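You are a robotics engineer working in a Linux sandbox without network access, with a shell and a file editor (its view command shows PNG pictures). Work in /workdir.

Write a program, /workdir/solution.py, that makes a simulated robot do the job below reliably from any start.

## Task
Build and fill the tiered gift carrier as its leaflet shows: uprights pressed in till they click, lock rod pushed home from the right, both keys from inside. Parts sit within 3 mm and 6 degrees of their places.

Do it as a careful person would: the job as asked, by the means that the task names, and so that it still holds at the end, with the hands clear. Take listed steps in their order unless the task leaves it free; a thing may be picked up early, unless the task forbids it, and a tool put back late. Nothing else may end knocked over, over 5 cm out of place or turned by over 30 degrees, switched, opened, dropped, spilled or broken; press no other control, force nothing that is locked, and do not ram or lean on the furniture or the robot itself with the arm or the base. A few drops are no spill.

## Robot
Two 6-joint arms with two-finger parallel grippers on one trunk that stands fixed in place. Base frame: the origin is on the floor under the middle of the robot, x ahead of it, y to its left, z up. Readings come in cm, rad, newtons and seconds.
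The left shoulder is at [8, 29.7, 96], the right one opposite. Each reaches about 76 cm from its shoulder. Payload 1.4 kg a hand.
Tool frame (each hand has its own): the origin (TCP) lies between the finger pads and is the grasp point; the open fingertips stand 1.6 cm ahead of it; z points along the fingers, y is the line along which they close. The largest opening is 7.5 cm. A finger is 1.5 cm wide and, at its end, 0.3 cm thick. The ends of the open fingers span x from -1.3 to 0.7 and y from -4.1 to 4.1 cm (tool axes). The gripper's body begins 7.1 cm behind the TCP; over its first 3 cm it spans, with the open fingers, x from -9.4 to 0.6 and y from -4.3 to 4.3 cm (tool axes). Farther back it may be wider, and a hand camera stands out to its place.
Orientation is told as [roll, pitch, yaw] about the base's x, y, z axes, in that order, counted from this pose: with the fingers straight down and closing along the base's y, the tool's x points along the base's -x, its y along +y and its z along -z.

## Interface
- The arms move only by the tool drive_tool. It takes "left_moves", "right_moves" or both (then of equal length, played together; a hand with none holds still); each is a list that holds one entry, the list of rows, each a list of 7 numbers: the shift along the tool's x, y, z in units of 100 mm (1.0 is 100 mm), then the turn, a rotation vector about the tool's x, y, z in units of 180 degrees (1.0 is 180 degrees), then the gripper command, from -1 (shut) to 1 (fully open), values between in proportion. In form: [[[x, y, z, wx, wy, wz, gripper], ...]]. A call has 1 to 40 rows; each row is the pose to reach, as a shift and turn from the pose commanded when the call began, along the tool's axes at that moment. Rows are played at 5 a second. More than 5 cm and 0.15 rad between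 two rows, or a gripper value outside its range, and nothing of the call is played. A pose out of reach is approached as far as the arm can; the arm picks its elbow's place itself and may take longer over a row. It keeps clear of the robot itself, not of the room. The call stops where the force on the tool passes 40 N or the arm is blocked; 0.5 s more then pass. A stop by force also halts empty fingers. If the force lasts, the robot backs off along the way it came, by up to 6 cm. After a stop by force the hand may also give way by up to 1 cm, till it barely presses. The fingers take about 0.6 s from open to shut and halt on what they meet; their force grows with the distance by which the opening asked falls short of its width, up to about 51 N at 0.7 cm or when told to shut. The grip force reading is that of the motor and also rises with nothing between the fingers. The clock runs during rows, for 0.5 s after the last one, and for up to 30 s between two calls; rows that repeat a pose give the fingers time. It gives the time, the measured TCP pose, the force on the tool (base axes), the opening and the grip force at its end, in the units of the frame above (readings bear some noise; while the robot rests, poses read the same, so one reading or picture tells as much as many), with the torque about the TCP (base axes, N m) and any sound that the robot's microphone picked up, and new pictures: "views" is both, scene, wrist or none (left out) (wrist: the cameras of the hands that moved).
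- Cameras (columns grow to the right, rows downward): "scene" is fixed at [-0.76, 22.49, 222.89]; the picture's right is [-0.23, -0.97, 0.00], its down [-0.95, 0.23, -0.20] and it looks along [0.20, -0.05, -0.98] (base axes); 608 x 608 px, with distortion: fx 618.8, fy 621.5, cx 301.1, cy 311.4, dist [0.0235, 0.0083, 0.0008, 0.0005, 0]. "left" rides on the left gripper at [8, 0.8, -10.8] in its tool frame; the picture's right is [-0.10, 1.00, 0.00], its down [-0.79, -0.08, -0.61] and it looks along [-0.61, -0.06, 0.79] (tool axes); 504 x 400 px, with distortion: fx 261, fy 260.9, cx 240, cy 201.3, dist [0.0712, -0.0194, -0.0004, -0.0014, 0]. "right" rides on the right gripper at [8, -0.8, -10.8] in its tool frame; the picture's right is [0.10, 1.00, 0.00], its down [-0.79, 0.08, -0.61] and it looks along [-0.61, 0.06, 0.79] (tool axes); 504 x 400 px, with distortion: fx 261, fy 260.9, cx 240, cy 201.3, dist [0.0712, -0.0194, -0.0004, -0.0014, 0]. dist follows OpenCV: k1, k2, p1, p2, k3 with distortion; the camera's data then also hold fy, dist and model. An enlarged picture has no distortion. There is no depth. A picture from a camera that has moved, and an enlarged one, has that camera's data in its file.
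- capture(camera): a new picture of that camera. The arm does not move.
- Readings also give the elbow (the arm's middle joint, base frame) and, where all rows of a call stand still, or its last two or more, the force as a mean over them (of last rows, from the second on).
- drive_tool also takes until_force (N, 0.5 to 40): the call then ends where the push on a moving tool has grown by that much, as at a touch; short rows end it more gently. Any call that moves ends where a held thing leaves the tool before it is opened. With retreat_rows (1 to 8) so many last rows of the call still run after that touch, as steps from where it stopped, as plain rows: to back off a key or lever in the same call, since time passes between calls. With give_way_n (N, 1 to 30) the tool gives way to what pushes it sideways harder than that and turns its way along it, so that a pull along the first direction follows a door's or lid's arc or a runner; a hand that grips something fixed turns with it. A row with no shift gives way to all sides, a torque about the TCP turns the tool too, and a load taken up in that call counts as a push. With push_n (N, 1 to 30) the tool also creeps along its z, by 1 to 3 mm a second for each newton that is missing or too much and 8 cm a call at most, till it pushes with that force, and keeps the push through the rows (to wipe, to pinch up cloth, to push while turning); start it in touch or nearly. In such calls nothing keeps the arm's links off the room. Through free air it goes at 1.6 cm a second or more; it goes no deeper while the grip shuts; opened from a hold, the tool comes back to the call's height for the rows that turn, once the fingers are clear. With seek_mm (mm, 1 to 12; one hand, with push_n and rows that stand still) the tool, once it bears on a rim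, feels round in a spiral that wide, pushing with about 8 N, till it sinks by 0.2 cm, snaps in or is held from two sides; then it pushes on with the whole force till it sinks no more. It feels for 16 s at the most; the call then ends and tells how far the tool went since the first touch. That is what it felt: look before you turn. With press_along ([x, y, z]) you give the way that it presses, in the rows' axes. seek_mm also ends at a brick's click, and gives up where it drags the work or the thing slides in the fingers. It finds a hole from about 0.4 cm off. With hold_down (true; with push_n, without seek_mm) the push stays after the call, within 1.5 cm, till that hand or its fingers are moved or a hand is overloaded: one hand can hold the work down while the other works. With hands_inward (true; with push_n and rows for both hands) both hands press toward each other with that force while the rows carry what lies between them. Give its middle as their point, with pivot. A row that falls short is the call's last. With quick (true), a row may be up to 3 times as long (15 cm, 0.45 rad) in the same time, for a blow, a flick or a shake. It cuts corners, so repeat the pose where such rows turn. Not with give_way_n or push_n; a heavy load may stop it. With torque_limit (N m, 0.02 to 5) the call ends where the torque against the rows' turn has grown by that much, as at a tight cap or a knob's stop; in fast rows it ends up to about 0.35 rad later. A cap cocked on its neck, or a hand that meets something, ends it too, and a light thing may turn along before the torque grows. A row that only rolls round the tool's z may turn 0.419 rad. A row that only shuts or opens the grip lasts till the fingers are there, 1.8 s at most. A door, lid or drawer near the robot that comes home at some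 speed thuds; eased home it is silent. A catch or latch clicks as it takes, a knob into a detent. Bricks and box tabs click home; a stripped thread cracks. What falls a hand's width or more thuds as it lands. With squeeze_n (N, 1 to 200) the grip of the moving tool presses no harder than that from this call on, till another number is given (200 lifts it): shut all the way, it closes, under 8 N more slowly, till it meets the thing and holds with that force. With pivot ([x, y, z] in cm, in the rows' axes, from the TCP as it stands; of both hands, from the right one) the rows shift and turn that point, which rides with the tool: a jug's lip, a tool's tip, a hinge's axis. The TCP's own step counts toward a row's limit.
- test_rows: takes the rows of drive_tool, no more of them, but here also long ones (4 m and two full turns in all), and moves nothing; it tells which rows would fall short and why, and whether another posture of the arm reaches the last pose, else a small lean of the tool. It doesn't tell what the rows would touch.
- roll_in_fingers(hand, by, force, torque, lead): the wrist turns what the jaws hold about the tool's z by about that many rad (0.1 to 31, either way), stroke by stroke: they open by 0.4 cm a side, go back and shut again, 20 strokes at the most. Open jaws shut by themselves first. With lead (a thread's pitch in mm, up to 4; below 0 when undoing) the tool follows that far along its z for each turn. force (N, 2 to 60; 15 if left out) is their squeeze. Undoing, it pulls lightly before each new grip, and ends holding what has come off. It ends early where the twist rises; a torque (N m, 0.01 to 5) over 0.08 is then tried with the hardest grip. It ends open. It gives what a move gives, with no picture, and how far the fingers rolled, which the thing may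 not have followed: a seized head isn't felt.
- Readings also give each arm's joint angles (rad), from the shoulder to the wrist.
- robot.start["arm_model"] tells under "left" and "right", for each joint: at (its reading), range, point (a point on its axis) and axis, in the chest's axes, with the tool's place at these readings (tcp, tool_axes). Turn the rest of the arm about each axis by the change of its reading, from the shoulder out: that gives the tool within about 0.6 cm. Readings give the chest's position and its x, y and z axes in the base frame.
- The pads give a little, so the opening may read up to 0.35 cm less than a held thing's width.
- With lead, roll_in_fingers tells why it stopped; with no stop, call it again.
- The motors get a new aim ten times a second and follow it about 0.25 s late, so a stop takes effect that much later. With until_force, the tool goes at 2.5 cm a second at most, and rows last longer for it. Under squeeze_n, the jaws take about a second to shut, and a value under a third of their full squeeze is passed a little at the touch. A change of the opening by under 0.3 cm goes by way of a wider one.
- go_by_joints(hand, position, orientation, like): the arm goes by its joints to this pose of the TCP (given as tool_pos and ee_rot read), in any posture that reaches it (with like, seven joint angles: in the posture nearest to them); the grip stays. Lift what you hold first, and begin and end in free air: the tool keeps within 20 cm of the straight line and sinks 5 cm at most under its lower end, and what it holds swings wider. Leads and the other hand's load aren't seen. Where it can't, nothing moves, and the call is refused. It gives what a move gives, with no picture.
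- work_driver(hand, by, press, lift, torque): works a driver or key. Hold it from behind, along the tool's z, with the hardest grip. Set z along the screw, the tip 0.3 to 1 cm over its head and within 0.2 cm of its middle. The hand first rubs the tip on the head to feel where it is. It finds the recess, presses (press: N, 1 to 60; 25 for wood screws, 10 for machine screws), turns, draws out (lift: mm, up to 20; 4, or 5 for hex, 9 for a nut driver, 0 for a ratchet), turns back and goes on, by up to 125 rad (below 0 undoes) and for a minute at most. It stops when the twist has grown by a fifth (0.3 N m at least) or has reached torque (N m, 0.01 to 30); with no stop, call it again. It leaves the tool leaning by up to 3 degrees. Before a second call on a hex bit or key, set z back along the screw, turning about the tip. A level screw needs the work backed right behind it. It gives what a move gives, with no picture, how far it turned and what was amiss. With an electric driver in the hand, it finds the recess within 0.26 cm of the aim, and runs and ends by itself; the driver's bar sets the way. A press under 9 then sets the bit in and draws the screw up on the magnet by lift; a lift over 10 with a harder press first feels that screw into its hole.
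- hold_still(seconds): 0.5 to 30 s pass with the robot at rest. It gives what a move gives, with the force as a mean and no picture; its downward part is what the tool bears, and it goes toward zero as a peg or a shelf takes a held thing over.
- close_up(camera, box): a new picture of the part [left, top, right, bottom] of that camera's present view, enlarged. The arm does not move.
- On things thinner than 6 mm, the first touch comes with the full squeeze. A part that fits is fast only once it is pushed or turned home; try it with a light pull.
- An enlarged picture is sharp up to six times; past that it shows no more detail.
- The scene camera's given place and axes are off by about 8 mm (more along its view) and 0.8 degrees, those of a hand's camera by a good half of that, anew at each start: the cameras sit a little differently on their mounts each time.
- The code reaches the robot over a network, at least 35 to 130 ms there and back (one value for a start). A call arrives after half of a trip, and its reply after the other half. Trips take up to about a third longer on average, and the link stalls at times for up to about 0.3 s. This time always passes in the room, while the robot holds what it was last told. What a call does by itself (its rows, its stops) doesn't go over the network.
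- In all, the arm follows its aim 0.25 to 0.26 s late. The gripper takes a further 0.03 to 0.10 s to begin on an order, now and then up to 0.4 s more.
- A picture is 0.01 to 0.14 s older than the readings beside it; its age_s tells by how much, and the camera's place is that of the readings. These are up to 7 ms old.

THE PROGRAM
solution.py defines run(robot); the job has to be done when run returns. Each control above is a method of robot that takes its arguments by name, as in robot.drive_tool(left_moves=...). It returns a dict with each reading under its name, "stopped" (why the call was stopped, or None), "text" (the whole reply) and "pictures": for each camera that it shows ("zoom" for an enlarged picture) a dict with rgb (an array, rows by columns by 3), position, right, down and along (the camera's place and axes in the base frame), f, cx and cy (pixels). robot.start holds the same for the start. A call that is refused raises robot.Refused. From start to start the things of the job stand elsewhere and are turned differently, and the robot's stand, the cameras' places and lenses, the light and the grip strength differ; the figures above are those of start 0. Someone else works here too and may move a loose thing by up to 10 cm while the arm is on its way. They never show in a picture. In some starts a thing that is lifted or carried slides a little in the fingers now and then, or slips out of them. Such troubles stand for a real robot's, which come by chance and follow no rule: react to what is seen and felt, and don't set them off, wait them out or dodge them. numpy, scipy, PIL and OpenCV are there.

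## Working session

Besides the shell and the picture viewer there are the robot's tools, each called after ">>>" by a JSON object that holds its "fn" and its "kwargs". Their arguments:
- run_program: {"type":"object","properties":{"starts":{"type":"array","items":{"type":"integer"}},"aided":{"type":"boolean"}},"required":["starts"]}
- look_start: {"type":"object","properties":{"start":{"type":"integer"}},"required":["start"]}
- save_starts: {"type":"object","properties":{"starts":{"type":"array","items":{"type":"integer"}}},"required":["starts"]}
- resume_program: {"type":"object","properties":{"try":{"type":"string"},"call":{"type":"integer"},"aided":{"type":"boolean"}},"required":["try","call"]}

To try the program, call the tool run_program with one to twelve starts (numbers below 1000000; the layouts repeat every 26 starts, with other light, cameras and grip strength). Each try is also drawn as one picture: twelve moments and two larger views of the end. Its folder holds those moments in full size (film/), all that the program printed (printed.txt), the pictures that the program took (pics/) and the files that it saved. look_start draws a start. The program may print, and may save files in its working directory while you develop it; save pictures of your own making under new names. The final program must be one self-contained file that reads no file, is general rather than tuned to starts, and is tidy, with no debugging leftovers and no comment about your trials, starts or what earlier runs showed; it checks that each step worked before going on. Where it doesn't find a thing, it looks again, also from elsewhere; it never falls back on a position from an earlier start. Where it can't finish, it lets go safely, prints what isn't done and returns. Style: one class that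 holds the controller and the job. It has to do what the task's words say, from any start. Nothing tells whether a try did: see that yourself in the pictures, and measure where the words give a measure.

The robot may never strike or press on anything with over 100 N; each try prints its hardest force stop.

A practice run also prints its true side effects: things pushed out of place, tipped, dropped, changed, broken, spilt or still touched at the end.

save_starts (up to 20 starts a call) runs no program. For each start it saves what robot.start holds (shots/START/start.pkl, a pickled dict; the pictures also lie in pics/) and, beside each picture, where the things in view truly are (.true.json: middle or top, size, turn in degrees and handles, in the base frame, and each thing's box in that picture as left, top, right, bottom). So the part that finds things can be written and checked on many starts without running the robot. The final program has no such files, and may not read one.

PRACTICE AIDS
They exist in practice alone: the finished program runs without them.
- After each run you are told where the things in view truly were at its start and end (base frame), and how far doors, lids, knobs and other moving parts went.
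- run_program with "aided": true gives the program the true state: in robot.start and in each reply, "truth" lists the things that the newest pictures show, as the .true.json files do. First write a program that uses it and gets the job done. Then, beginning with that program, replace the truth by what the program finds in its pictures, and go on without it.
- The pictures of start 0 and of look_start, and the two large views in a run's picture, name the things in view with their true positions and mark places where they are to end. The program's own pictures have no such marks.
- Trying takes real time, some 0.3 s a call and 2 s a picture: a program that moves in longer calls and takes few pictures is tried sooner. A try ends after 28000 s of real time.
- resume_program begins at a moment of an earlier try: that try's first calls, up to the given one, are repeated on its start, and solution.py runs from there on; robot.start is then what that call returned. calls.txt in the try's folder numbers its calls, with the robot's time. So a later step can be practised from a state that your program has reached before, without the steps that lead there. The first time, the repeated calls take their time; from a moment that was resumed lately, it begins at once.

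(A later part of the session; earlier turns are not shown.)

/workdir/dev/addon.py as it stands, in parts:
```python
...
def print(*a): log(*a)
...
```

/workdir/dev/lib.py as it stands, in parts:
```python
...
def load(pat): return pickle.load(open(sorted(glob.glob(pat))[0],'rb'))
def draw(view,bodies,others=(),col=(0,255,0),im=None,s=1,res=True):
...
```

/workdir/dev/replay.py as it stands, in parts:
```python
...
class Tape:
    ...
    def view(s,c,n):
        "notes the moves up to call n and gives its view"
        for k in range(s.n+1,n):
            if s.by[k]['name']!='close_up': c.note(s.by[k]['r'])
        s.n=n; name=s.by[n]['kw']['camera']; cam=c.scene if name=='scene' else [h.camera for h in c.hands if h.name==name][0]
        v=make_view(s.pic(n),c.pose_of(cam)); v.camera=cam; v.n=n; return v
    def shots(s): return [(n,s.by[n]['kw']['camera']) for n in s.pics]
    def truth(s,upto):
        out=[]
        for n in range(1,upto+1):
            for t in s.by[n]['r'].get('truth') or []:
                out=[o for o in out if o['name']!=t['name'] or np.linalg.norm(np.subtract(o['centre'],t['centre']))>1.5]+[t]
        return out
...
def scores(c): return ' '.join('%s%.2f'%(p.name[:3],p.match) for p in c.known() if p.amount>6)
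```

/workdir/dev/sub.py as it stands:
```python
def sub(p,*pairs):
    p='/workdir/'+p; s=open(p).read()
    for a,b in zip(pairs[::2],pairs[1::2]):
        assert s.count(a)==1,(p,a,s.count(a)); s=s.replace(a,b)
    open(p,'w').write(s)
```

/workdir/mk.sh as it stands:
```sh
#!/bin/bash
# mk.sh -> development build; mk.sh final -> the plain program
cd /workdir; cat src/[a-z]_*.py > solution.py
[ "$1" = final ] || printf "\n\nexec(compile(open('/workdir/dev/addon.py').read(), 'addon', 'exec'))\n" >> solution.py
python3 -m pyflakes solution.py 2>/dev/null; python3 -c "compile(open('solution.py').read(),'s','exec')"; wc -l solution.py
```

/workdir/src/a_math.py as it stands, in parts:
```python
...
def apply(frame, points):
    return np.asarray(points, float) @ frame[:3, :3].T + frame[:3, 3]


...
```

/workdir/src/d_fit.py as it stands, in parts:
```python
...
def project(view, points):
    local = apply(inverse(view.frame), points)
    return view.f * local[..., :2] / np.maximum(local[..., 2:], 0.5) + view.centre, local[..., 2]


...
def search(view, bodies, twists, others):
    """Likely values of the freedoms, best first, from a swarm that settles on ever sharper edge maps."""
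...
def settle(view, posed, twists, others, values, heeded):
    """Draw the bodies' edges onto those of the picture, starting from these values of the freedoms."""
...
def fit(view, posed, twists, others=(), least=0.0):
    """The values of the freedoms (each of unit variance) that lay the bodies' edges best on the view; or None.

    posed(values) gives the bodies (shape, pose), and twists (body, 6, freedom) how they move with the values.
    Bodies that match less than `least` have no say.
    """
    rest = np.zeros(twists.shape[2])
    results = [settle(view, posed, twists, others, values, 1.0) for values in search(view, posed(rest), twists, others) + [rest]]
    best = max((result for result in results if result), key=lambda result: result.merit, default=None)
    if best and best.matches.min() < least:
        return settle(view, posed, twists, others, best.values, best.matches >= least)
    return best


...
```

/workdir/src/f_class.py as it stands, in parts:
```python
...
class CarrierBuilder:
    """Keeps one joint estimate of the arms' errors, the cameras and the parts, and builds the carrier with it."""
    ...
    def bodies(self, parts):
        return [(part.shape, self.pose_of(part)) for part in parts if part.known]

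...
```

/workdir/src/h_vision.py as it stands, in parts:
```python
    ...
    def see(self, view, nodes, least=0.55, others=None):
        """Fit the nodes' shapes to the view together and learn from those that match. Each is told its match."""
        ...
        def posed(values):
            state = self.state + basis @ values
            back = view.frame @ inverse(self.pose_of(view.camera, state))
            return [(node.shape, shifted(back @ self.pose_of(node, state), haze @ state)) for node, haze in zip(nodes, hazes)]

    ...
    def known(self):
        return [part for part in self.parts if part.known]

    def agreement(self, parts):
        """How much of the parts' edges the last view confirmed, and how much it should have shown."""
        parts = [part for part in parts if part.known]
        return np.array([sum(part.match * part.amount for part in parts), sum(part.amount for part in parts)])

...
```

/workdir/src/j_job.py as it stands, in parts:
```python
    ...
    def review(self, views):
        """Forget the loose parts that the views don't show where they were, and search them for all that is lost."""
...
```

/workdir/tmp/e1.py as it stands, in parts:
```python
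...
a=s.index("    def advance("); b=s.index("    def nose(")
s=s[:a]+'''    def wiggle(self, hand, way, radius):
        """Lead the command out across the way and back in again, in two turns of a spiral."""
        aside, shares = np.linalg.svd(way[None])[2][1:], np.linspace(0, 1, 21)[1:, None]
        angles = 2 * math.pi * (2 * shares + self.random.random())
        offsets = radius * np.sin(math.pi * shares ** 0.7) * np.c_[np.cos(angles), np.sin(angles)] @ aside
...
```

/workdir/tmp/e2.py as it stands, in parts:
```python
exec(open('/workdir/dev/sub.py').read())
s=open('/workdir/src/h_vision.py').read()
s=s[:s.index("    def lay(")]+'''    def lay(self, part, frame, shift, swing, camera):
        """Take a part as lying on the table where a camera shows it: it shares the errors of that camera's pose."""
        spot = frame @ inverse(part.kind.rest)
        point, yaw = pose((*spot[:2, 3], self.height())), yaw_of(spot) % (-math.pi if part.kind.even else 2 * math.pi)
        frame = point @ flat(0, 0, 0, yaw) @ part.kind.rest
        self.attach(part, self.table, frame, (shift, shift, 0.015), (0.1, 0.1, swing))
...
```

```bash
cd /workdir && sed -n 1,60p runs/028_start36/log.txt | grep -E "^ +(2[0-9]) " | grep -v " mv " | cut -c1-260; cat >> tmp/surv2.py <<'E'
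E
cat > tmp/surv3.py <<'E'
exec(open('/workdir/dev/replay.py').read()); import sys
run=sys.argv[1]
t=Tape(run); c=CarrierBuilder(t); n1=int(os.path.basename(sorted(glob.glob(t.d+'/ck_*'))[0]).split('_')[1]); T=t.truth(n1)
S=[x for x in t.shots() if 2<x[0]<n1]; ims=[]
c.review([t.view(c,n) for n,cam in S[:3]])
for n,cam in S[3:7]:
    v=t.view(c,n); c.review([v]); print(n,cam,scores(c)); ims.append(draw(v,c.bodies(c.parts),[]))
    print([np.round(c.state[h.camera.slot],3) for h in c.hands])
cv2.imwrite('/workdir/tmp/a.jpg',np.hstack(ims[2:]))
E
python3 tmp/surv3.py 028_start36
```

```text
  21   78.8  122     see left f266 1.8s base:0.93/190(54.2) round:0.97/484(26.3) tin:0.95/88(17.9) tin:0.96/92(16.1) tin:0.85/66(31.3) lid:0.94/281(38.9) bar:0.97/87(61.3)
  21   78.8  122   >scan  
  21   78.8  122     >park right
  21   78.8  122     >travel left [38.00 5.00 96.01] 
  23   83.8  126     see left f266 1.1s base:0.93/525(4.1) upright:0.80/25(6.0) round:0.98/206(3.9) slotted:0.91/352(4.7) finger:0.97/27(5.0) finger:0.99/7(6.0) lid:0.93/385(4.2) rod:0.97/56(3.8) bar:0.98/101(3.6)
  23   83.8  126   >search_table
  24   85.9  127 >do left upright
  24   85.9  127   >attempt left upright
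  24   85.9  127     >choose left upright 
  24   85.9  127     plan ('right', 'cost 0.67', '', 'w', 3.6, 'z', '[-0.00 0.45 -0.89]')
  24   85.9  127     >take upright
  24   85.9  127       >park left
  24   85.9  127         >travel left [4.00 55.00 100.00]
  27   98.4  133       >travel right [26.66 -18.89 80.19] 
13 right bas0.92 slo0.92 fin0.93 fin0.85 fin0.99 lid0.95 rod1.00 bar0.95
[array([-0.,  0.,  0.,  0.,  0.,  0.]), array([-0.026,  0.086, -0.041,  0.   ,  0.   ,  0.   ])]
15 right bas0.86 upr0.64 rou0.97 tin0.76 slo0.98 lid0.91 rod1.00 bar0.98
[array([-0.,  0., -0.,  0., -0., -0.]), array([ 0.042,  0.166, -0.192, -0.005, -0.003, -0.003])]
21 left bas0.47 rou0.71 tin0.94 tin0.92 tin0.83 lid0.73 bar0.86
[array([-0.163, -0.101, -0.23 , -0.001,  0.002, -0.   ]), array([ 0.106,  0.201, -0.051, -0.005, -0.003, -0.003])]
23 left bas0.80 upr0.78 slo0.88 fin0.97 fin0.46 lid0.79 rod0.99 bar0.74
[array([-0.388, -0.158, -0.595, -0.003, -0.003, -0.003]), array([ 0.218,  0.282,  0.345, -0.007, -0.002, -0.003])]
```

```bash
cd /workdir && cat > tmp/surv4.py <<'E'
# first views of each hand: how often does the fit land in a wrong minimum?
exec(open('/workdir/dev/replay.py').read()); import sys,copy
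cache='/workdir/tmp/s4_%s.pkl'
_rng=np.random.default_rng; SEED=[0]
np.random.default_rng=lambda s=None:_rng(SEED[0])
for run in sys.argv[1:]:
    t=Tape(run); c=CarrierBuilder(t); n1=int(os.path.basename(sorted(glob.glob(t.d+'/ck_*'))[0]).split('_')[1])
    S=[x for x in t.shots() if 2<x[0]<n1]; SEED[0]=0
    V=[t.view(c,n) for n,cam in S[:3]]
    if os.path.exists(cache%run):
        c.state,c.doubt,P=pickle.load(open(cache%run,'rb'))
        for p,(l,k) in zip(c.parts,P): p.local,p.known=l,k
    else:
        c.review(V); pickle.dump((c.state,c.doubt,[(p.local,p.known) for p in c.parts]),open(cache%run,'wb'))
    out=[]; t0=time.time()
    for n,cam in S[3:7]:
        v=t.view(c,n); prior=c.state,c.doubt; R=[]
        for seed in range(6 if n in (S[3][0],S[5][0]) else 1):
            SEED[0]=seed; c.state,c.doubt=prior[0].copy(),prior[1].copy(); c.see(v,c.known()); a,b=c.agreement(c.known()); R.append((a/max(b,1),c.state,c.doubt))
        _,c.state,c.doubt=max(R,key=lambda r:r[0]); out.append(' '.join('%d'%(100*r[0]) for r in R))
    print(run,' | '.join(out),'%.0fs'%(time.time()-t0),flush=True)
E
A="029_start54 029_start27 029_start57 029_start60 029_start61 029_start63 029_start64 027_start4"; B="025_start11 025_start8 028_start29 028_start36 028_start5 027_start7 027_start10 027_start12"
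export OMP_NUM_THREADS=1; python3 tmp/surv4.py $A > tmp/o1.txt 2>&1 & python3 tmp/surv4.py $B > tmp/o2.txt 2>&1; wait; cat tmp/o1.txt tmp/o2.txt
```

```text
029_start54 94 94 94 94 94 94 | 90 | 90 91 90 91 90 91 | 95 7s
029_start27 89 89 89 89 89 89 | 92 | 94 94 94 94 94 94 | 93 7s
029_start57 94 94 94 94 94 94 | 93 | 93 93 93 93 93 93 | 90 6s
029_start60 93 93 93 93 93 93 | 91 | 88 86 87 87 88 86 | 90 7s
029_start61 86 86 86 86 86 86 | 94 | 94 94 94 94 94 94 | 95 7s
029_start63 94 94 94 94 94 93 | 95 | 92 92 92 92 92 92 | 93 5s
029_start64 93 93 93 93 93 93 | 91 | 90 90 90 90 90 90 | 92 8s
027_start4 94 94 94 94 94 94 | 90 | 95 95 95 95 95 95 | 96 5s
025_start11 91 91 91 91 90 90 | 92 | 91 91 91 91 91 91 | 95 5s
025_start8 92 92 92 92 92 92 | 88 | 92 92 92 92 92 92 | 95 6s
028_start29 92 92 92 92 92 92 | 89 | 91 91 91 91 91 91 | 92 9s
028_start36 92 92 92 92 92 92 | 91 | 72 78 85 72 88 93 | 92 8s
028_start5 95 95 95 95 95 95 | 94 | 94 94 94 94 94 94 | 91 6s
027_start7 92 92 92 92 92 92 | 92 | 94 94 94 94 94 94 | 92 7s
027_start10 90 90 90 90 90 90 | 88 | 95 85 84 86 85 74 | 91 8s
027_start12 94 94 94 94 94 94 | 91 | 81 81 81 81 81 81 | 85 8s
```

```bash
cd /workdir && python3 - <<'E'
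exec(open('dev/sub.py').read())
sub('src/d_fit.py','''    Bodies that match less than `least` have no say.
    """
    rest = np.zeros(twists.shape[2])
    results = [settle(view, posed, twists, others, values, 1.0) for values in search(view, posed(rest), twists, others) + [rest]]
    best = max((result for result in results if result), key=lambda result: result.merit, default=None)
    if best and''','''    After a long way the search is repeated from there. Bodies that match less than `least` have no say.
    """
    def middles(values):
        return project(view, np.array([apply(frame, shape.middle) for shape, frame in posed(values)]))[0]

    start, best = np.zeros(twists.shape[2]), None
    for scale in (1.0, 0.4, 0.2):
        guesses = [start + scale * values for values in search(view, posed(start), scale * twists, others)] + [start]
        results = [best] + [settle(view, posed, twists, others, values, 1.0) for values in guesses]
        best = max((result for result in results if result), key=lambda result: result.merit, default=None)
        if best is None or np.median(np.linalg.norm(middles(best.values) - middles(start), axis=1)) < 25 * scale ** 2:
            break
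        start = best.values
    if best and''')
E
A="029_start54 029_start27 029_start57 029_start60 029_start61 029_start63 029_start64 027_start4"; B="025_start11 025_start8 028_start29 028_start36 028_start5 027_start7 027_start10 027_start12"
export OMP_NUM_THREADS=1; python3 tmp/surv4.py $A > tmp/o1.txt 2>&1 & python3 tmp/surv4.py $B > tmp/o2.txt 2>&1; wait; cat tmp/o1.txt tmp/o2.txt | cut -c5-
```

```text
start54 94 94 94 94 94 94 | 90 | 90 91 90 91 90 91 | 95 8s
start27 89 89 89 89 89 89 | 92 | 94 94 94 94 94 94 | 93 9s
start57 94 94 94 94 94 94 | 93 | 93 93 93 93 79 93 | 90 9s
start60 93 93 93 93 93 93 | 91 | 88 86 87 87 88 86 | 90 6s
start61 86 86 86 86 86 86 | 94 | 94 94 94 94 94 94 | 95 6s
start63 94 94 94 94 94 93 | 95 | 92 92 92 92 92 92 | 93 5s
start64 93 93 93 93 93 93 | 91 | 90 90 90 90 90 90 | 92 6s
start4 94 94 94 94 94 94 | 90 | 95 95 95 95 95 95 | 96 4s
start11 91 91 91 91 90 90 | 92 | 91 91 91 91 91 91 | 95 6s
start8 92 92 92 92 92 92 | 88 | 92 92 92 92 92 92 | 95 7s
start29 92 92 92 92 92 92 | 89 | 91 91 91 91 91 91 | 92 10s
start36 92 92 92 92 92 92 | 91 | 72 78 85 72 88 93 | 92 8s
start5 95 95 95 95 95 95 | 94 | 94 94 94 94 94 94 | 91 7s
start7 92 92 92 92 92 92 | 92 | 94 94 94 94 94 94 | 92 6s
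start10 90 90 90 90 90 90 | 88 | 95 95 95 95 95 95 | 92 7s
start12 94 94 94 94 94 94 | 91 | 81 81 81 81 81 81 | 85 6s
```

```bash
cd /workdir && cat > tmp/surv5.py <<'E'
exec(open('/workdir/dev/replay.py').read()); import sys,copy
cache='/workdir/tmp/s4_%s.pkl'; ims=[]
_settle=settle
def settle(view,posed,tw,o,values,h):
    r=_settle(view,posed,tw,o,values,h)
    if LOUD and r: print('  merit %.2f |v| %.1f -> %.1f moved %.1f'%(r.merit,np.linalg.norm(values),np.linalg.norm(r.values),np.linalg.norm(r.values-values)),r.matches.round(2))
    return r
for run in sys.argv[1:]:
    t=Tape(run); c=CarrierBuilder(t); n1=int(os.path.basename(sorted(glob.glob(t.d+'/ck_*'))[0]).split('_')[1])
    S=[x for x in t.shots() if 2<x[0]<n1]
    c.state,c.doubt,P=pickle.load(open(cache%run,'rb'))
    for p,(l,k) in zip(c.parts,P): p.local,p.known=l,k
    for n,cam in S[3:6]:
        v=t.view(c,n); LOUD=n==S[5][0]; c.see(v,c.known())
    print(run,scores(c)); ims.append(cv2.resize(draw(v,c.bodies(c.parts),[]),None,fx=1.4,fy=1.4))
cv2.imwrite('/workdir/tmp/a.jpg',np.hstack(ims))
E
python3 tmp/surv5.py 028_start36 027_start12
```

```text
  merit 0.71 |v| 2.5 -> 2.7 moved 1.3 [0.47 0.   0.69 0.95 0.91 0.79 0.75 0.86]
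  merit 0.40 |v| 0.0 -> 0.7 moved 0.7 [0.26 0.05 0.43 0.49 0.84 0.42 0.28 0.49]
  merit 0.71 |v| 2.7 -> 2.8 moved 0.5 [0.47 0.   0.71 0.94 0.92 0.83 0.73 0.86]
028_start36 bas0.47 rou0.71 tin0.94 tin0.92 tin0.83 lid0.73 bar0.86
  merit 0.81 |v| 2.3 -> 2.7 moved 1.4 [0.78 0.   0.76 0.88 0.76 0.84 0.72 0.8  0.97 0.8  0.62 0.89]
  merit 0.27 |v| 0.0 -> 0.8 moved 0.8 [0.28 0.04 0.19 0.27 0.18 0.37 0.28 0.16 0.09 0.36 0.2  0.25]
  merit 0.81 |v| 2.7 -> 2.7 moved 0.1 [0.78 0.   0.77 0.88 0.77 0.84 0.67 0.8  0.97 0.8  0.62 0.89]
027_start12 bas0.78 upr0.77 rou0.88 tin0.77 tin0.84 tin0.67 tin0.80 lid0.80 rod0.83 bar0.89
```

View /workdir/tmp/a.jpg

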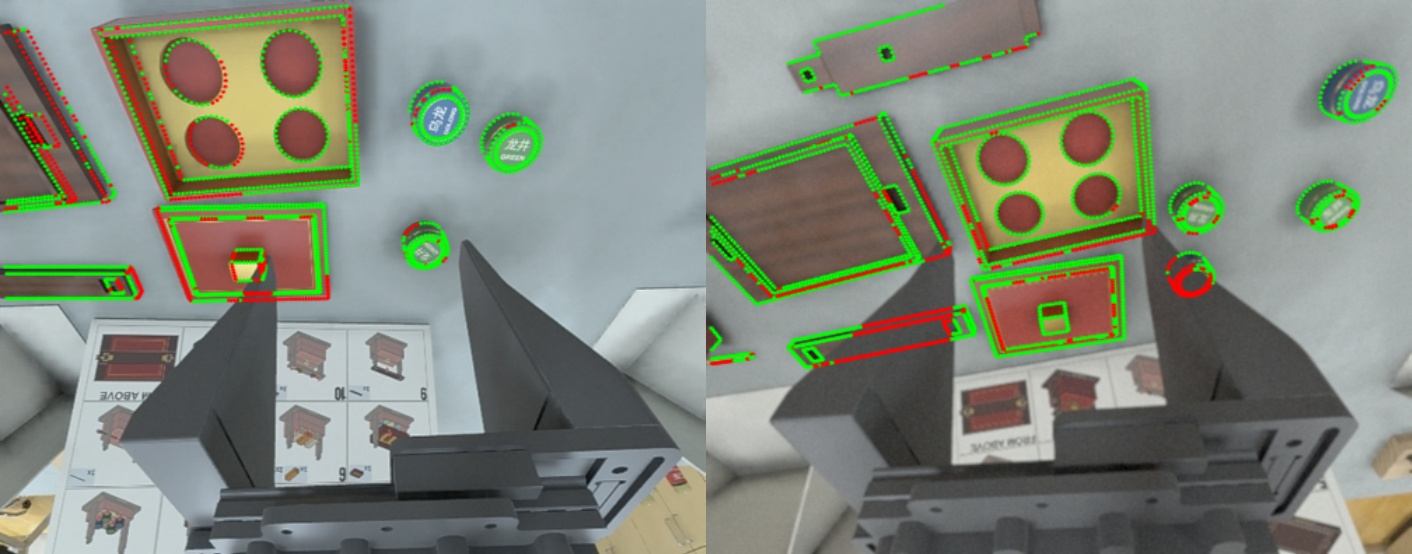

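```bash
cd /workdir && python3 - <<'E'
exec(open('dev/sub.py').read())
s=open('src/d_fit.py').read(); a=s.index('    After a long way the search'); b=s.index('    if best and best.matches.min()')
s=s[:a]+'''    A long way that ends in a middling fit is searched anew from there. Bodies that match less than `least` have no say.
    """
    def middles(values):
        return project(view, np.array([apply(frame, shape.middle) for shape, frame in posed(values)]))[0]

    start, best = np.zeros(twists.shape[2]), None
    for scale in (1.0, 0.5, 0.25):
        guesses = [start + scale * values for values in search(view, posed(start), scale * twists, others)] + [start]
        results = [best] + [settle(view, posed, twists, others, values, 1.0) for values in guesses]
        best = max((result for result in results if result), key=lambda result: result.merit, default=None)
        if best is None or best.amounts.sum() < 150 or not 0.4 < best.merit < 0.88:
            break
        start = best.values
        if np.abs(middles(start) - middles(0 * start)).max() < 6:
            break
'''+s[b:]
open('src/d_fit.py','w').write(s)
E
A="029_start54 029_start27 029_start57 029_start60 029_start61 029_start63 029_start64 027_start4"; B="025_start11 025_start8 028_start29 028_start36 028_start5 027_start7 027_start10 027_start12"
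export OMP_NUM_THREADS=1; python3 tmp/surv4.py $A > tmp/o1.txt 2>&1 & python3 tmp/surv4.py $B > tmp/o2.txt 2>&1; wait; cat tmp/o1.txt tmp/o2.txt | cut -c5-
```

```text
start54 94 94 94 94 94 94 | 90 | 91 91 91 91 91 91 | 95 7s
start27 89 89 89 89 89 89 | 92 | 94 94 94 94 94 94 | 93 6s
start57 94 94 94 94 94 94 | 93 | 93 93 93 93 93 93 | 90 5s
start60 93 93 93 93 93 93 | 91 | 88 86 88 87 88 86 | 90 8s
start61 86 86 86 86 86 86 | 94 | 94 94 94 94 94 94 | 95 10s
start63 94 94 94 94 94 93 | 95 | 92 92 92 92 92 92 | 93 5s
start64 93 93 93 93 93 93 | 91 | 90 90 90 90 90 90 | 92 6s
start4 94 94 94 94 94 94 | 90 | 95 95 95 95 95 95 | 96 4s
start11 91 91 91 91 90 90 | 92 | 91 91 91 91 91 91 | 95 4s
start8 92 92 92 92 92 92 | 88 | 92 92 92 92 92 92 | 95 6s
start29 92 92 92 92 92 92 | 89 | 91 91 91 91 91 91 | 92 7s
start36 92 92 92 92 92 92 | 91 | 93 93 93 93 93 93 | 92 7s
start5 95 95 95 95 95 95 | 94 | 94 94 94 94 94 94 | 91 5s
start7 92 92 92 92 92 92 | 92 | 94 94 94 94 94 94 | 92 6s
start10 90 90 90 90 90 90 | 88 | 95 95 95 95 95 95 | 91 7s
start12 94 94 94 94 94 94 | 91 | 81 81 81 81 81 81 | 85 11s
```

```bash
cd /workdir && ./mk.sh
```

```text
2054 solution.py
```

>>> {"fn": "run_program", "kwargs": {"starts": [54,56,63,62,89,105,109,113], "aided": true}}

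```text
start 54: the program ran to its end; ended at 1431 s after 877 calls; force stops 0; side effects: none; picture: runs/032_start54/film.png
truly, at the start (base frame, cm): carrier base middle [38.6, 13.7, 75.2], turned -96.0 degrees; round-welled tray middle [38.0, 35.5, 76.2], turned -90.0 degrees; slotted tray middle [38.6, -10.0, 76.2], turned -93.0 degrees; little tea tin middle [26.3, 60.0, 75.3], turned -155.0 degrees; little tea tin middle [38.7, 49.6, 75.3], turned 65.0 degrees; little tea tin middle [50.7, 54.1, 75.3], turned 5.0 degrees; little tea tin middle [34.2, 60.5, 75.3], turned 57.0 degrees; wrapped tea finger middle [28.7, -34.2, 75.1], turned 101.0 degrees; wrapped tea finger middle [48.5, -5.1, 75.1], turned 6.0 degrees; wrapped tea finger middle [40.6, -26.5, 75.1], turned -108.0 degrees; carrier lid middle [52.6, 38.2, 75.7], turned -93.0 degrees; lock rod middle [55.4, -8.8, 74.5], turned -89.0 degrees; carrier handle bar middle [52.1, 15.4, 74.6], turned -104.0 degrees; brass handle key middle [27.2, -14.0, 74.8], turned 1.0 degrees; brass handle key middle [25.5, -21.8, 74.8], turned -24.0 degrees; carrier upright middle [26.2, 29.1, 74.6], turned -98.0 degrees
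truly, at the end (base frame, cm): carrier base middle [38.3, 13.5, 75.2], turned -97.0 degrees; round-welled tray middle [38.3, 13.5, 78.1], turned -97.0 degrees; slotted tray middle [38.3, 13.5, 82.0], turned -98.0 degrees; little tea tin middle [41.4, 16.6, 78.1], turned -163.0 degrees; little tea tin middle [40.4, 9.6, 78.1], turned 33.0 degrees; little tea tin middle [35.3, 10.2, 78.1], turned 15.0 degrees; wrapped tea finger middle [38.4, 13.4, 81.8], turned 82.0 degrees; carrier lid middle [38.3, 13.5, 85.3], turned -98.0 degrees; lock rod middle [38.1, 12.8, 85.8], turned -97.0 degrees; carrier handle bar middle [38.3, 13.4, 91.2], turned 83.0 degrees; brass handle key middle [39.4, 21.9, 92.6], turned 83.0 degrees; brass handle key middle [37.3, 5.0, 92.6], turned -96.0 degrees; carrier upright middle [39.4, 22.1, 84.0], turned -97.0 degrees; carrier upright middle [37.2, 4.8, 84.0], turned 84.0 degrees
done 16

start 56: the program ran to its end; ended at 1783 s after 1004 calls; force stops 0; side effects: none; picture: runs/032_start56/film.png
truly, at the start (base frame, cm): carrier base middle [39.0, -1.0, 75.2], turned -96.0 degrees; round-welled tray middle [38.1, 22.0, 76.2], turned -85.0 degrees; slotted tray middle [37.9, -27.7, 76.2], turned -83.0 degrees; little tea tin middle [26.5, 36.2, 75.3], turned -44.0 degrees; little tea tin middle [28.7, 47.6, 75.3], turned 47.0 degrees; little tea tin middle [50.4, 33.1, 75.3], turned -32.0 degrees; little tea tin middle [43.0, 36.5, 75.3], turned 28.0 degrees; wrapped tea finger middle [48.9, -39.2, 75.1], turned 3.0 degrees; wrapped tea finger middle [35.4, -52.1, 75.1], turned -126.0 degrees; wrapped tea finger middle [53.5, -49.8, 75.1], turned 154.0 degrees; carrier lid middle [53.0, 20.5, 75.7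], turned -90.0 degrees; lock rod middle [55.9, -27.8, 74.5], turned -84.0 degrees; carrier handle bar middle [53.2, -2.4, 74.6], turned -85.0 degrees; brass handle key middle [24.8, -24.2, 74.8], turned 4.0 degrees; brass handle key middle [35.6, -41.1, 74.8], turned -133.0 degrees; carrier upright middle [26.3, 11.1, 74.6], turned -102.0 degrees
truly, at the end (base frame, cm): carrier base middle [39.0, -1.4, 75.2], turned -95.0 degrees; round-welled tray middle [39.1, -1.4, 78.1], turned -95.0 degrees; slotted tray middle [39.0, -1.4, 82.0], turned 85.0 degrees; little tea tin middle [36.8, 2.3, 78.1], turned -36.0 degrees; little tea tin middle [36.1, -4.7, 78.1], turned 120.0 degrees; carrier lid middle [39.0, -1.3, 85.3], turned -95.0 degrees; lock rod middle [39.0, -2.0, 85.8], turned -95.0 degrees; carrier handle bar middle [39.0, -1.4, 91.2], turned -95.0 degrees; brass handle key middle [38.4, -9.9, 92.6], turned -95.0 degrees; brass handle key middle [39.7, 7.0, 92.6], turned 82.0 degrees; carrier upright middle [38.3, -10.0, 84.0], turned 85.0 degrees; carrier upright middle [39.7, 7.3, 84.0], turned 85.0 degrees
done 16

start 63: the program ran to its end; ended at 1354 s after 867 calls; force stops 0; side effects: none; picture: runs/032_start63/film.png
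truly, at the start (base frame, cm): carrier base middle [39.1, -4.9, 75.2], turned -86.0 degrees; round-welled tray middle [38.8, 17.9, 76.2], turned -87.0 degrees; slotted tray middle [45.6, -29.9, 76.2], turned -93.0 degrees; little tea tin middle [34.7, 46.5, 75.3], turned 105.0 degrees; little tea tin middle [49.0, 43.2, 75.3], turned -115.0 degrees; little tea tin middle [26.2, 27.0, 75.3], turned -9.0 degrees; little tea tin middle [40.1, 33.8, 75.3], turned 101.0 degrees; wrapped tea finger middle [31.0, -33.8, 75.1], turned 137.0 degrees; wrapped tea finger middle [33.8, -51.6, 75.1], turned 94.0 degrees; wrapped tea finger middle [44.8, -50.2, 75.1], turned -30.0 degrees; carrier lid middle [53.4, 20.4, 75.7], turned -89.0 degrees; lock rod middle [55.9, -25.4, 74.5], turned -86.0 degrees; carrier handle bar middle [56.2, -0.9, 74.6], turned -85.0 degrees; brass handle key middle [34.3, -23.0, 74.8], turned -148.0 degrees; brass handle key middle [30.4, -43.2, 74.8], turned 151.0 degrees; carrier upright middle [25.1, 8.7, 74.6], turned -96.0 degrees
truly, at the end (base frame, cm): carrier base middle [38.9, -5.2, 75.2], turned -85.0 degrees; round-welled tray middle [38.9, -5.3, 78.1], turned -85.0 degrees; slotted tray middle [38.9, -5.3, 82.0], turned -85.0 degrees; little tea tin middle [41.2, -1.5, 78.1], turned -126.0 degrees; little tea tin middle [41.8, -8.5, 78.1], turned -137.0 degrees; little tea tin middle [36.6, -9.0, 78.1], turned 58.0 degrees; carrier lid middle [38.9, -5.2, 85.3], turned -84.0 degrees; lock rod middle [39.0, -5.9, 85.8], turned -84.0 degrees; carrier handle bar middle [39.0, -5.3, 91.2], turned -85.0 degrees; brass handle key middle [39.7, -13.7, 92.6], turned -81.0 degrees; brass handle key middle [38.2, 3.2, 92.6], turned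 94.0 degrees; carrier upright middle [39.8, -13.9, 84.0], turned 96.0 degrees; carrier upright middle [38.1, 3.4, 84.0], turned 95.0 degrees; long top board middle [30.0, 81.0, 74.6], turned -90.0 degrees
done 16

start 62: the program ran to its end; ended at 1424 s after 890 calls; force stops 0; side effects: none; picture: runs/032_start62/film.png
truly, at the start (base frame, cm): carrier base middle [40.5, -2.6, 75.2], turned -85.0 degrees; round-welled tray middle [38.0, 23.1, 76.2], turned -86.0 degrees; slotted tray middle [42.9, -23.9, 76.2], turned -89.0 degrees; little tea tin middle [41.4, 44.5, 75.3], turned 85.0 degrees; little tea tin middle [38.9, 37.9, 75.3], turned 171.0 degrees; little tea tin middle [27.4, 45.5, 75.3], turned 21.0 degrees; little tea tin middle [51.9, 38.7, 75.3], turned -134.0 degrees; wrapped tea finger middle [34.0, -46.1, 75.1], turned -172.0 degrees; wrapped tea finger middle [33.1, -31.2, 75.1], turned -10.0 degrees; wrapped tea finger middle [50.6, -46.5, 75.1], turned 16.0 degrees; carrier lid middle [53.3, 20.4, 75.7], turned -90.0 degrees; lock rod middle [57.1, -31.0, 74.5], turned -96.0 degrees; carrier handle bar middle [56.6, -4.0, 74.6], turned -91.0 degrees; brass handle key middle [23.4, -33.9, 74.8], turned -142.0 degrees; brass handle key middle [25.1, -38.8, 74.8], turned -8.0 degrees; carrier upright middle [27.2, 7.6, 74.6], turned -90.0 degrees
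truly, at the end (base frame, cm): carrier base middle [40.4, -2.8, 75.2], turned -84.0 degrees; round-welled tray middle [40.3, -2.8, 78.1], turned -84.0 degrees; slotted tray middle [40.3, -2.8, 82.0], turned -85.0 degrees; little tea tin middle [42.5, 1.0, 78.1], turned 77.0 degrees; little tea tin middle [43.3, -6.0, 78.1], turned -170.0 degrees; little tea tin middle [38.0, -6.5, 78.1], turned -142.0 degrees; carrier lid middle [40.3, -2.9, 85.3], turned -85.0 degrees; lock rod middle [40.4, -3.4, 85.8], turned -84.0 degrees; carrier handle bar middle [40.4, -2.8, 91.2], turned -84.0 degrees; brass handle key middle [41.2, -11.3, 92.6], turned -83.0 degrees; brass handle key middle [39.6, 5.7, 92.6], turned 95.0 degrees; carrier upright middle [41.2, -11.4, 84.0], turned 95.0 degrees; carrier upright middle [39.5, 5.9, 84.0], turned 96.0 degrees
done 16

start 89: the program ran to its end; ended at 1332 s after 832 calls; force stops 0; side effects: none; picture: runs/032_start89/film.png
truly, at the start (base frame, cm): carrier base middle [39.1, -4.9, 75.2], turned -86.0 degrees; round-welled tray middle [38.8, 17.9, 76.2], turned -87.0 degrees; slotted tray middle [45.6, -29.9, 76.2], turned -93.0 degrees; little tea tin middle [34.7, 46.5, 75.3], turned 105.0 degrees; little tea tin middle [49.0, 43.2, 75.3], turned -115.0 degrees; little tea tin middle [26.2, 27.0, 75.3], turned -9.0 degrees; little tea tin middle [40.1, 33.8, 75.3], turned 101.0 degrees; wrapped tea finger middle [31.0, -33.8, 75.1], turned 137.0 degrees; wrapped tea finger middle [33.8, -51.6, 75.1], turned 94.0 degrees; wrapped tea finger middle [44.8, -50.2, 75.1], turned -30.0 degrees; carrier lid middle [53.4, 20.4, 75.7], turned -89.0 degrees; lock rod middle [55.9, -25.4, 74.5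], turned -86.0 degrees; carrier handle bar middle [56.2, -0.9, 74.6], turned -85.0 degrees; brass handle key middle [34.3, -23.0, 74.8], turned -148.0 degrees; brass handle key middle [30.4, -43.2, 74.8], turned 151.0 degrees; carrier upright middle [25.1, 8.7, 74.6], turned -96.0 degrees
truly, at the end (base frame, cm): carrier base middle [39.0, -4.8, 75.2], turned -87.0 degrees; round-welled tray middle [39.1, -4.8, 78.1], turned -87.0 degrees; slotted tray middle [39.1, -4.8, 82.0], turned -86.0 degrees; little tea tin middle [41.5, -1.1, 78.1], turned 11.0 degrees; little tea tin middle [41.9, -8.3, 78.1], turned -139.0 degrees; little tea tin middle [36.3, -1.4, 78.1], turned 24.0 degrees; little tea tin middle [36.7, -8.6, 78.1], turned 58.0 degrees; carrier lid middle [39.2, -4.9, 85.3], turned -86.0 degrees; lock rod middle [39.0, -5.5, 85.8], turned -86.0 degrees; carrier handle bar middle [39.0, -4.9, 91.2], turned -87.0 degrees; brass handle key middle [39.6, -13.4, 92.6], turned -85.0 degrees; brass handle key middle [38.5, 3.6, 92.6], turned 91.0 degrees; carrier upright middle [39.5, -13.5, 84.0], turned 94.0 degrees; carrier upright middle [38.5, 3.8, 84.0], turned 93.0 degrees
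done 16

start 105: the program ran to its end; ended at 1380 s after 857 calls; force stops 0; side effects: none; picture: runs/032_start105/film.png
truly, at the start (base frame, cm): carrier base middle [45.4, -11.0, 75.2], turned -87.0 degrees; round-welled tray middle [43.4, 13.0, 76.2], turned -87.0 degrees; slotted tray middle [45.7, -32.9, 76.2], turned 1.0 degrees; little tea tin middle [44.9, 29.5, 75.3], turned -175.0 degrees; little tea tin middle [39.8, 39.4, 75.3], turned -145.0 degrees; little tea tin middle [32.3, 14.2, 75.3], turned -136.0 degrees; little tea tin middle [65.3, 34.8, 75.3], turned -110.0 degrees; wrapped tea finger middle [44.3, -49.9, 75.1], turned -156.0 degrees; wrapped tea finger middle [45.4, -60.3, 75.1], turned -60.0 degrees; wrapped tea finger middle [51.8, -48.3, 75.1], turned -8.0 degrees; carrier lid middle [59.1, 15.5, 75.7], turned -82.0 degrees; lock rod middle [59.7, -37.0, 74.5], turned -86.0 degrees; carrier handle bar middle [59.5, -8.3, 74.6], turned -89.0 degrees; brass handle key middle [36.8, -43.0, 74.8], turned -28.0 degrees; brass handle key middle [29.1, -47.7, 74.8], turned -33.0 degrees; carrier upright middle [31.6, -1.3, 74.6], turned -83.0 degrees
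truly, at the end (base frame, cm): carrier base middle [45.3, -10.9, 75.2], turned -87.0 degrees; round-welled tray middle [45.3, -10.9, 78.1], turned -87.0 degrees; slotted tray middle [45.3, -10.9, 82.0], turned 93.0 degrees; little tea tin middle [47.8, -7.2, 78.1], turned 151.0 degrees; little tea tin middle [42.5, -7.5, 78.1], turned -123.0 degrees; little tea tin middle [48.2, -14.3, 78.1], turned 78.0 degrees; carrier lid middle [45.3, -10.9, 85.3], turned -87.0 degrees; lock rod middle [45.5, -11.6, 85.8], turned -87.0 degrees; carrier handle bar middle [45.3, -11.0, 91.2], turned -87.0 degrees; brass handle key middle [44.9, -2.5, 92.6], turned 90.0 degrees; brass handle key middle [45.8, -19.4, 92.6], turned -83.0 degrees; carrier upright middle [44.8, -2.3, 84.0], turned 93.0 degrees; carrier upright middle [45.8, -19.6, 84.0], turned 93.0 degrees
done 16

start 109: the program ran to its end; ended at 1420 s after 860 calls; force stops 0; side effects: none; picture: runs/032_start109/film.png
truly, at the start (base frame, cm): carrier base middle [40.0, 3.9, 75.2], turned -79.0 degrees; round-welled tray middle [38.0, 25.5, 76.2], turned -90.0 degrees; slotted tray middle [41.5, -21.3, 76.2], turned 85.0 degrees; little tea tin middle [38.8, 47.3, 75.3], turned -37.0 degrees; little tea tin middle [30.3, 45.7, 75.3], turned -9.0 degrees; little tea tin middle [35.0, 38.4, 75.3], turned -71.0 degrees; little tea tin middle [46.3, 50.9, 75.3], turned -24.0 degrees; wrapped tea finger middle [34.8, -44.0, 75.1], turned -73.0 degrees; wrapped tea finger middle [46.5, -36.8, 75.1], turned -40.0 degrees; wrapped tea finger middle [28.2, -37.1, 75.1], turned 90.0 degrees; carrier lid middle [54.9, 26.5, 75.7], turned -93.0 degrees; lock rod middle [55.8, -22.1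, 74.5], turned -79.0 degrees; carrier handle bar middle [55.2, 4.7, 74.6], turned -87.0 degrees; brass handle key middle [38.6, -33.9, 74.8], turned -173.0 degrees; brass handle key middle [24.9, -46.1, 74.8], turned -153.0 degrees; carrier upright middle [24.8, 14.8, 74.6], turned -89.0 degrees
truly, at the end (base frame, cm): carrier base middle [40.0, 3.9, 75.2], turned -79.0 degrees; round-welled tray middle [40.1, 3.9, 78.1], turned -79.0 degrees; slotted tray middle [40.1, 3.8, 82.0], turned 101.0 degrees; little tea tin middle [41.8, 7.9, 78.1], turned 87.0 degrees; little tea tin middle [36.8, 6.8, 78.1], turned -27.0 degrees; little tea tin middle [43.3, 0.9, 78.1], turned -152.0 degrees; little tea tin middle [38.2, -0.1, 78.1], turned -42.0 degrees; carrier lid middle [40.1, 3.9, 85.3], turned -79.0 degrees; lock rod middle [40.2, 3.3, 85.8], turned -79.0 degrees; carrier handle bar middle [40.0, 3.8, 91.2], turned -79.0 degrees; brass handle key middle [41.7, -4.5, 92.6], turned -79.0 degrees; brass handle key middle [38.4, 12.3, 92.6], turned 101.0 degrees; carrier upright middle [38.3, 12.4, 84.0], turned -79.0 degrees; carrier upright middle [41.7, -4.6, 84.0], turned 101.0 degrees
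done 16

start 113: the program ran to its end; ended at 1279 s after 828 calls; force stops 0; side effects: none; picture: runs/032_start113/film.png
truly, at the start (base frame, cm): carrier base middle [43.1, -3.6, 75.2], turned -91.0 degrees; round-welled tray middle [43.0, 20.5, 76.2], turned -90.0 degrees; slotted tray middle [48.5, -27.0, 76.2], turned -91.0 degrees; little tea tin middle [31.5, 27.6, 75.3], turned 70.0 degrees; little tea tin middle [33.1, 38.6, 75.3], turned -110.0 degrees; little tea tin middle [40.0, 36.8, 75.3], turned -19.0 degrees; little tea tin middle [61.5, 40.9, 75.3], turned 111.0 degrees; wrapped tea finger middle [53.6, -47.6, 75.1], turned 0.0 degrees; wrapped tea finger middle [43.5, -40.5, 75.1], turned 108.0 degrees; wrapped tea finger middle [35.0, -47.7, 75.1], turned 109.0 degrees; carrier lid middle [57.9, 22.5, 75.7], turned -91.0 degrees; lock rod middle [62.6, -24.8, 74.5], turned -93.0 degrees; carrier handle bar middle [56.7, -1.3, 74.6], turned -78.0 degrees; brass handle key middle [36.9, -25.2, 74.8], turned 42.0 degrees; brass handle key middle [35.5, -34.6, 74.8], turned 7.0 degrees; carrier upright middle [31.3, 13.0, 74.6], turned -85.0 degrees
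truly, at the end (base frame, cm): carrier base middle [42.9, -3.9, 75.2], turned -90.0 degrees; round-welled tray middle [42.9, -3.9, 78.1], turned -90.0 degrees; slotted tray middle [42.9, -3.9, 82.0], turned -90.0 degrees; little tea tin middle [45.4, -0.3, 78.1], turned -60.0 degrees; little tea tin middle [40.4, -0.3, 78.1], turned 149.0 degrees; little tea tin middle [45.5, -7.5, 78.1], turned -107.0 degrees; carrier lid middle [43.0, -3.8, 85.3], turned -90.0 degrees; lock rod middle [42.9, -4.5, 85.8], turned -90.0 degrees; carrier handle bar middle [42.9, -3.9, 91.2], turned -90.0 degrees; brass handle key middle [42.9, 4.6, 92.6], turned 88.0 degrees; brass handle key middle [42.9, -12.4, 92.6], turned -88.0 degrees; carrier upright middle [42.9, -12.6, 84.0], turned 90.0 degrees; carrier upright middle [42.9, 4.8, 84.0], turned 90.0 degrees
done 16
```

```bash
cd /workdir; python3 dev/judge.py 032_start54 032_start56 032_start63 032_start62 032_start89 032_start105 032_start109 032_start113 | cut -c1-330; for s in 54 56 63 62 89 105 109 113; do echo "== $s"; grep -E "^[a-z].*: " runs/032_start$s/log.txt | cut -c1-150; done
```

```text
032_start54 15 key[ 0.08  0.07 -0.  ] y0 key[ 0.01  0.04 -0.  ] y1
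032_start56 15 key[ 0.12 -0.03 -0.  ] y-3 key[-0.03  0.14 -0.  ] y0
032_start63 15 key[ 0.12  0.03 -0.  ] y-1 key[-0.01  0.06 -0.  ] y4
032_start62 15 tin[-0.17 -0.17 -0.  ] y32 finger[-0.   -0.28 -0.  ] y0 finger[ 0.08 -0.21 -0.  ] y-1 key[ 0.01  0.09 -0.  ] y-1 key[-0.01 -0.09 -0.  ] y1
032_start89 15 lid[ 0.11  0.19 -0.05] y1 key[ 0.14 -0.06 -0.  ] y-2 key[ 0.07  0.15 -0.  ] y2
032_start105 15 key[ 0.14  0.04 -0.  ] y-3 key[-0.04  0.05 -0.  ] y4
032_start109 15 key[-0.    0.03 -0.  ] y0 key[ 0.02  0.07 -0.  ] y0
032_start113 15 key[ 0.05  0.   -0.  ] y-2 key[-0.05  0.   -0.  ] y2
== 54
left upright: the arm does not reach
middle tea finger: the way is not free
== 56
slotted tray: it has slipped from the jaws
right tea finger: it has been moved
lock rod: stopped in row 10 (right hand): the held thing left the tool; the commanded pose is now the measured one
== 63
right tea finger: it does not sit in its place
== 62
front right tin: it has slipped from the jaws
right tea finger: it does not sit in its place
right key: it has been moved
== 89
left tea finger: stopped in row 16 (right hand): the held thing left the tool; the commanded pose is now the measured one
== 105
left tea finger: it does not sit in its place
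== 109
handle bar: it has been moved
== 113
right tea finger: stopped in row 11 (right hand): the held thing left the tool; the commanded pose is now the measured one
right tea finger: stopped in row 16 (right hand): the held thing left the tool; the commanded pose is now the measured one
```

```bash
cd /workdir && for s in 56 62 89 113; do echo "== $s"; grep -E -B7 "^[a-z].*: .*(slipped|left the)" runs/032_start$s/log.txt | grep -E " mv | >(travel|insert|take|set_d|adv|line)" | cut -c1-200; done; cat dev/tr.py | head -30
```

```text
== 56
 337  663.5  720       mv r 1 cmd [0.00 0.00 0.00] got [-0.02 0.01 -0.02] lead [0.03 -0.11 -0.25] F [-0.3 -0.4  1.5] op 0.46/0.00 squeeze_n  
 338  665.0  721       mv r 4 cmd [0.02 -0.01 3.01] got [-0.07 0.06 2.48] lead [0.11 -0.17 0.27] F [-0.2  0.4 -1.1] op 0.00/0.00   
 709 1384.0 1404     >insert rod lock rod
 709 1384.0 1404       >travel right [36.62 -33.24 87.01]
 710 1387.7 1408         mv r 10 cmd [-2.25 2.13 8.46] got [-1.76 1.99 7.93] lead [0.00 0.00 0.00] F [-0.2 -0.1 -1.1] op 0.00/0.00  stopped in row 10 (right hand): the held thing left the tool; the co
== 62
 272  498.6  611       mv l 1 cmd [0.00 0.00 0.00] got [0.25 -0.15 0.00] lead [0.00 0.23 -0.17] F [ 1.   0.9 -0.5] op 4.05/0.00 squeeze_n  
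 273  500.1  612       mv l 4 cmd [0.00 -0.01 3.02] got [-0.15 0.12 2.37] lead [0.15 0.11 0.47] F [ 2.9  0.1 -0.6] op 3.48/0.00   
== 89
 361  630.1  754     >insert finger left tea finger
 361  630.1  754       >travel right [37.38 -0.99 89.00]
 362  638.3  768         mv r 34 cmd [7.52 34.58 9.09] got [12.76 8.89 0.94] lead [0.00 0.00 0.00] F [ 0.2 -0.3  0.5] op 0.00/0.00  stopped in row 16 (right hand): the held thing left the tool; the co
== 113
 400  643.4  758     >insert finger right tea finger
 400  643.4  758       >travel right [41.11 -8.77 88.97]
 401  650.5  772         mv r 28 cmd [-11.23 41.83 8.98] got [4.02 12.44 3.65] lead [0.00 0.00 0.00] F [2.  0.  0.8] op 0.64/0.00  stopped in row 11 (right hand): the held thing left the tool; the com
 421  683.0  803     >insert finger right tea finger
 421  683.0  803       >travel right [41.27 -8.72 89.18]
 422  691.4  814         mv r 29 cmd [-12.75 36.92 9.16] got [3.96 25.98 6.24] lead [0.00 0.00 0.00] F [0.1 0.5 0.4] op 0.00/0.00  stopped in row 16 (right hand): the held thing left the tool; the com
# tr.py run name n0 n1 : true poses in the base's frame
exec(open('/workdir/dev/lib.py').read()); import sys
R=raw(sys.argv[1]); B=None
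for e in R:
    T=e.get('r',{}).get('truth') if e['name']!='aim' else None
    if not T: continue
    for t in T:
        if t['name']=='carrier base': B=flat(*t['centre'][:2],74,t['yaw']*DEG)
    if B is not None and int(sys.argv[3])<=e['n']<=int(sys.argv[4]):
        out=[]
        for t in T:
            if sys.argv[2] in t['name']:
                p=apply(inverse(B),t['centre'])
                if np.hypot(*p[:2])<float(os.environ.get('R',13)): out.append('%s y%.0f z%s'%(np.round(p,2),(t['yaw']-yaw_of(B)/DEG+90)%180-90,np.round(np.array(t['foot_top_z'])-74,2)))
        print(e['n'],e['kw'].get('camera'),' | '.join(out))
```

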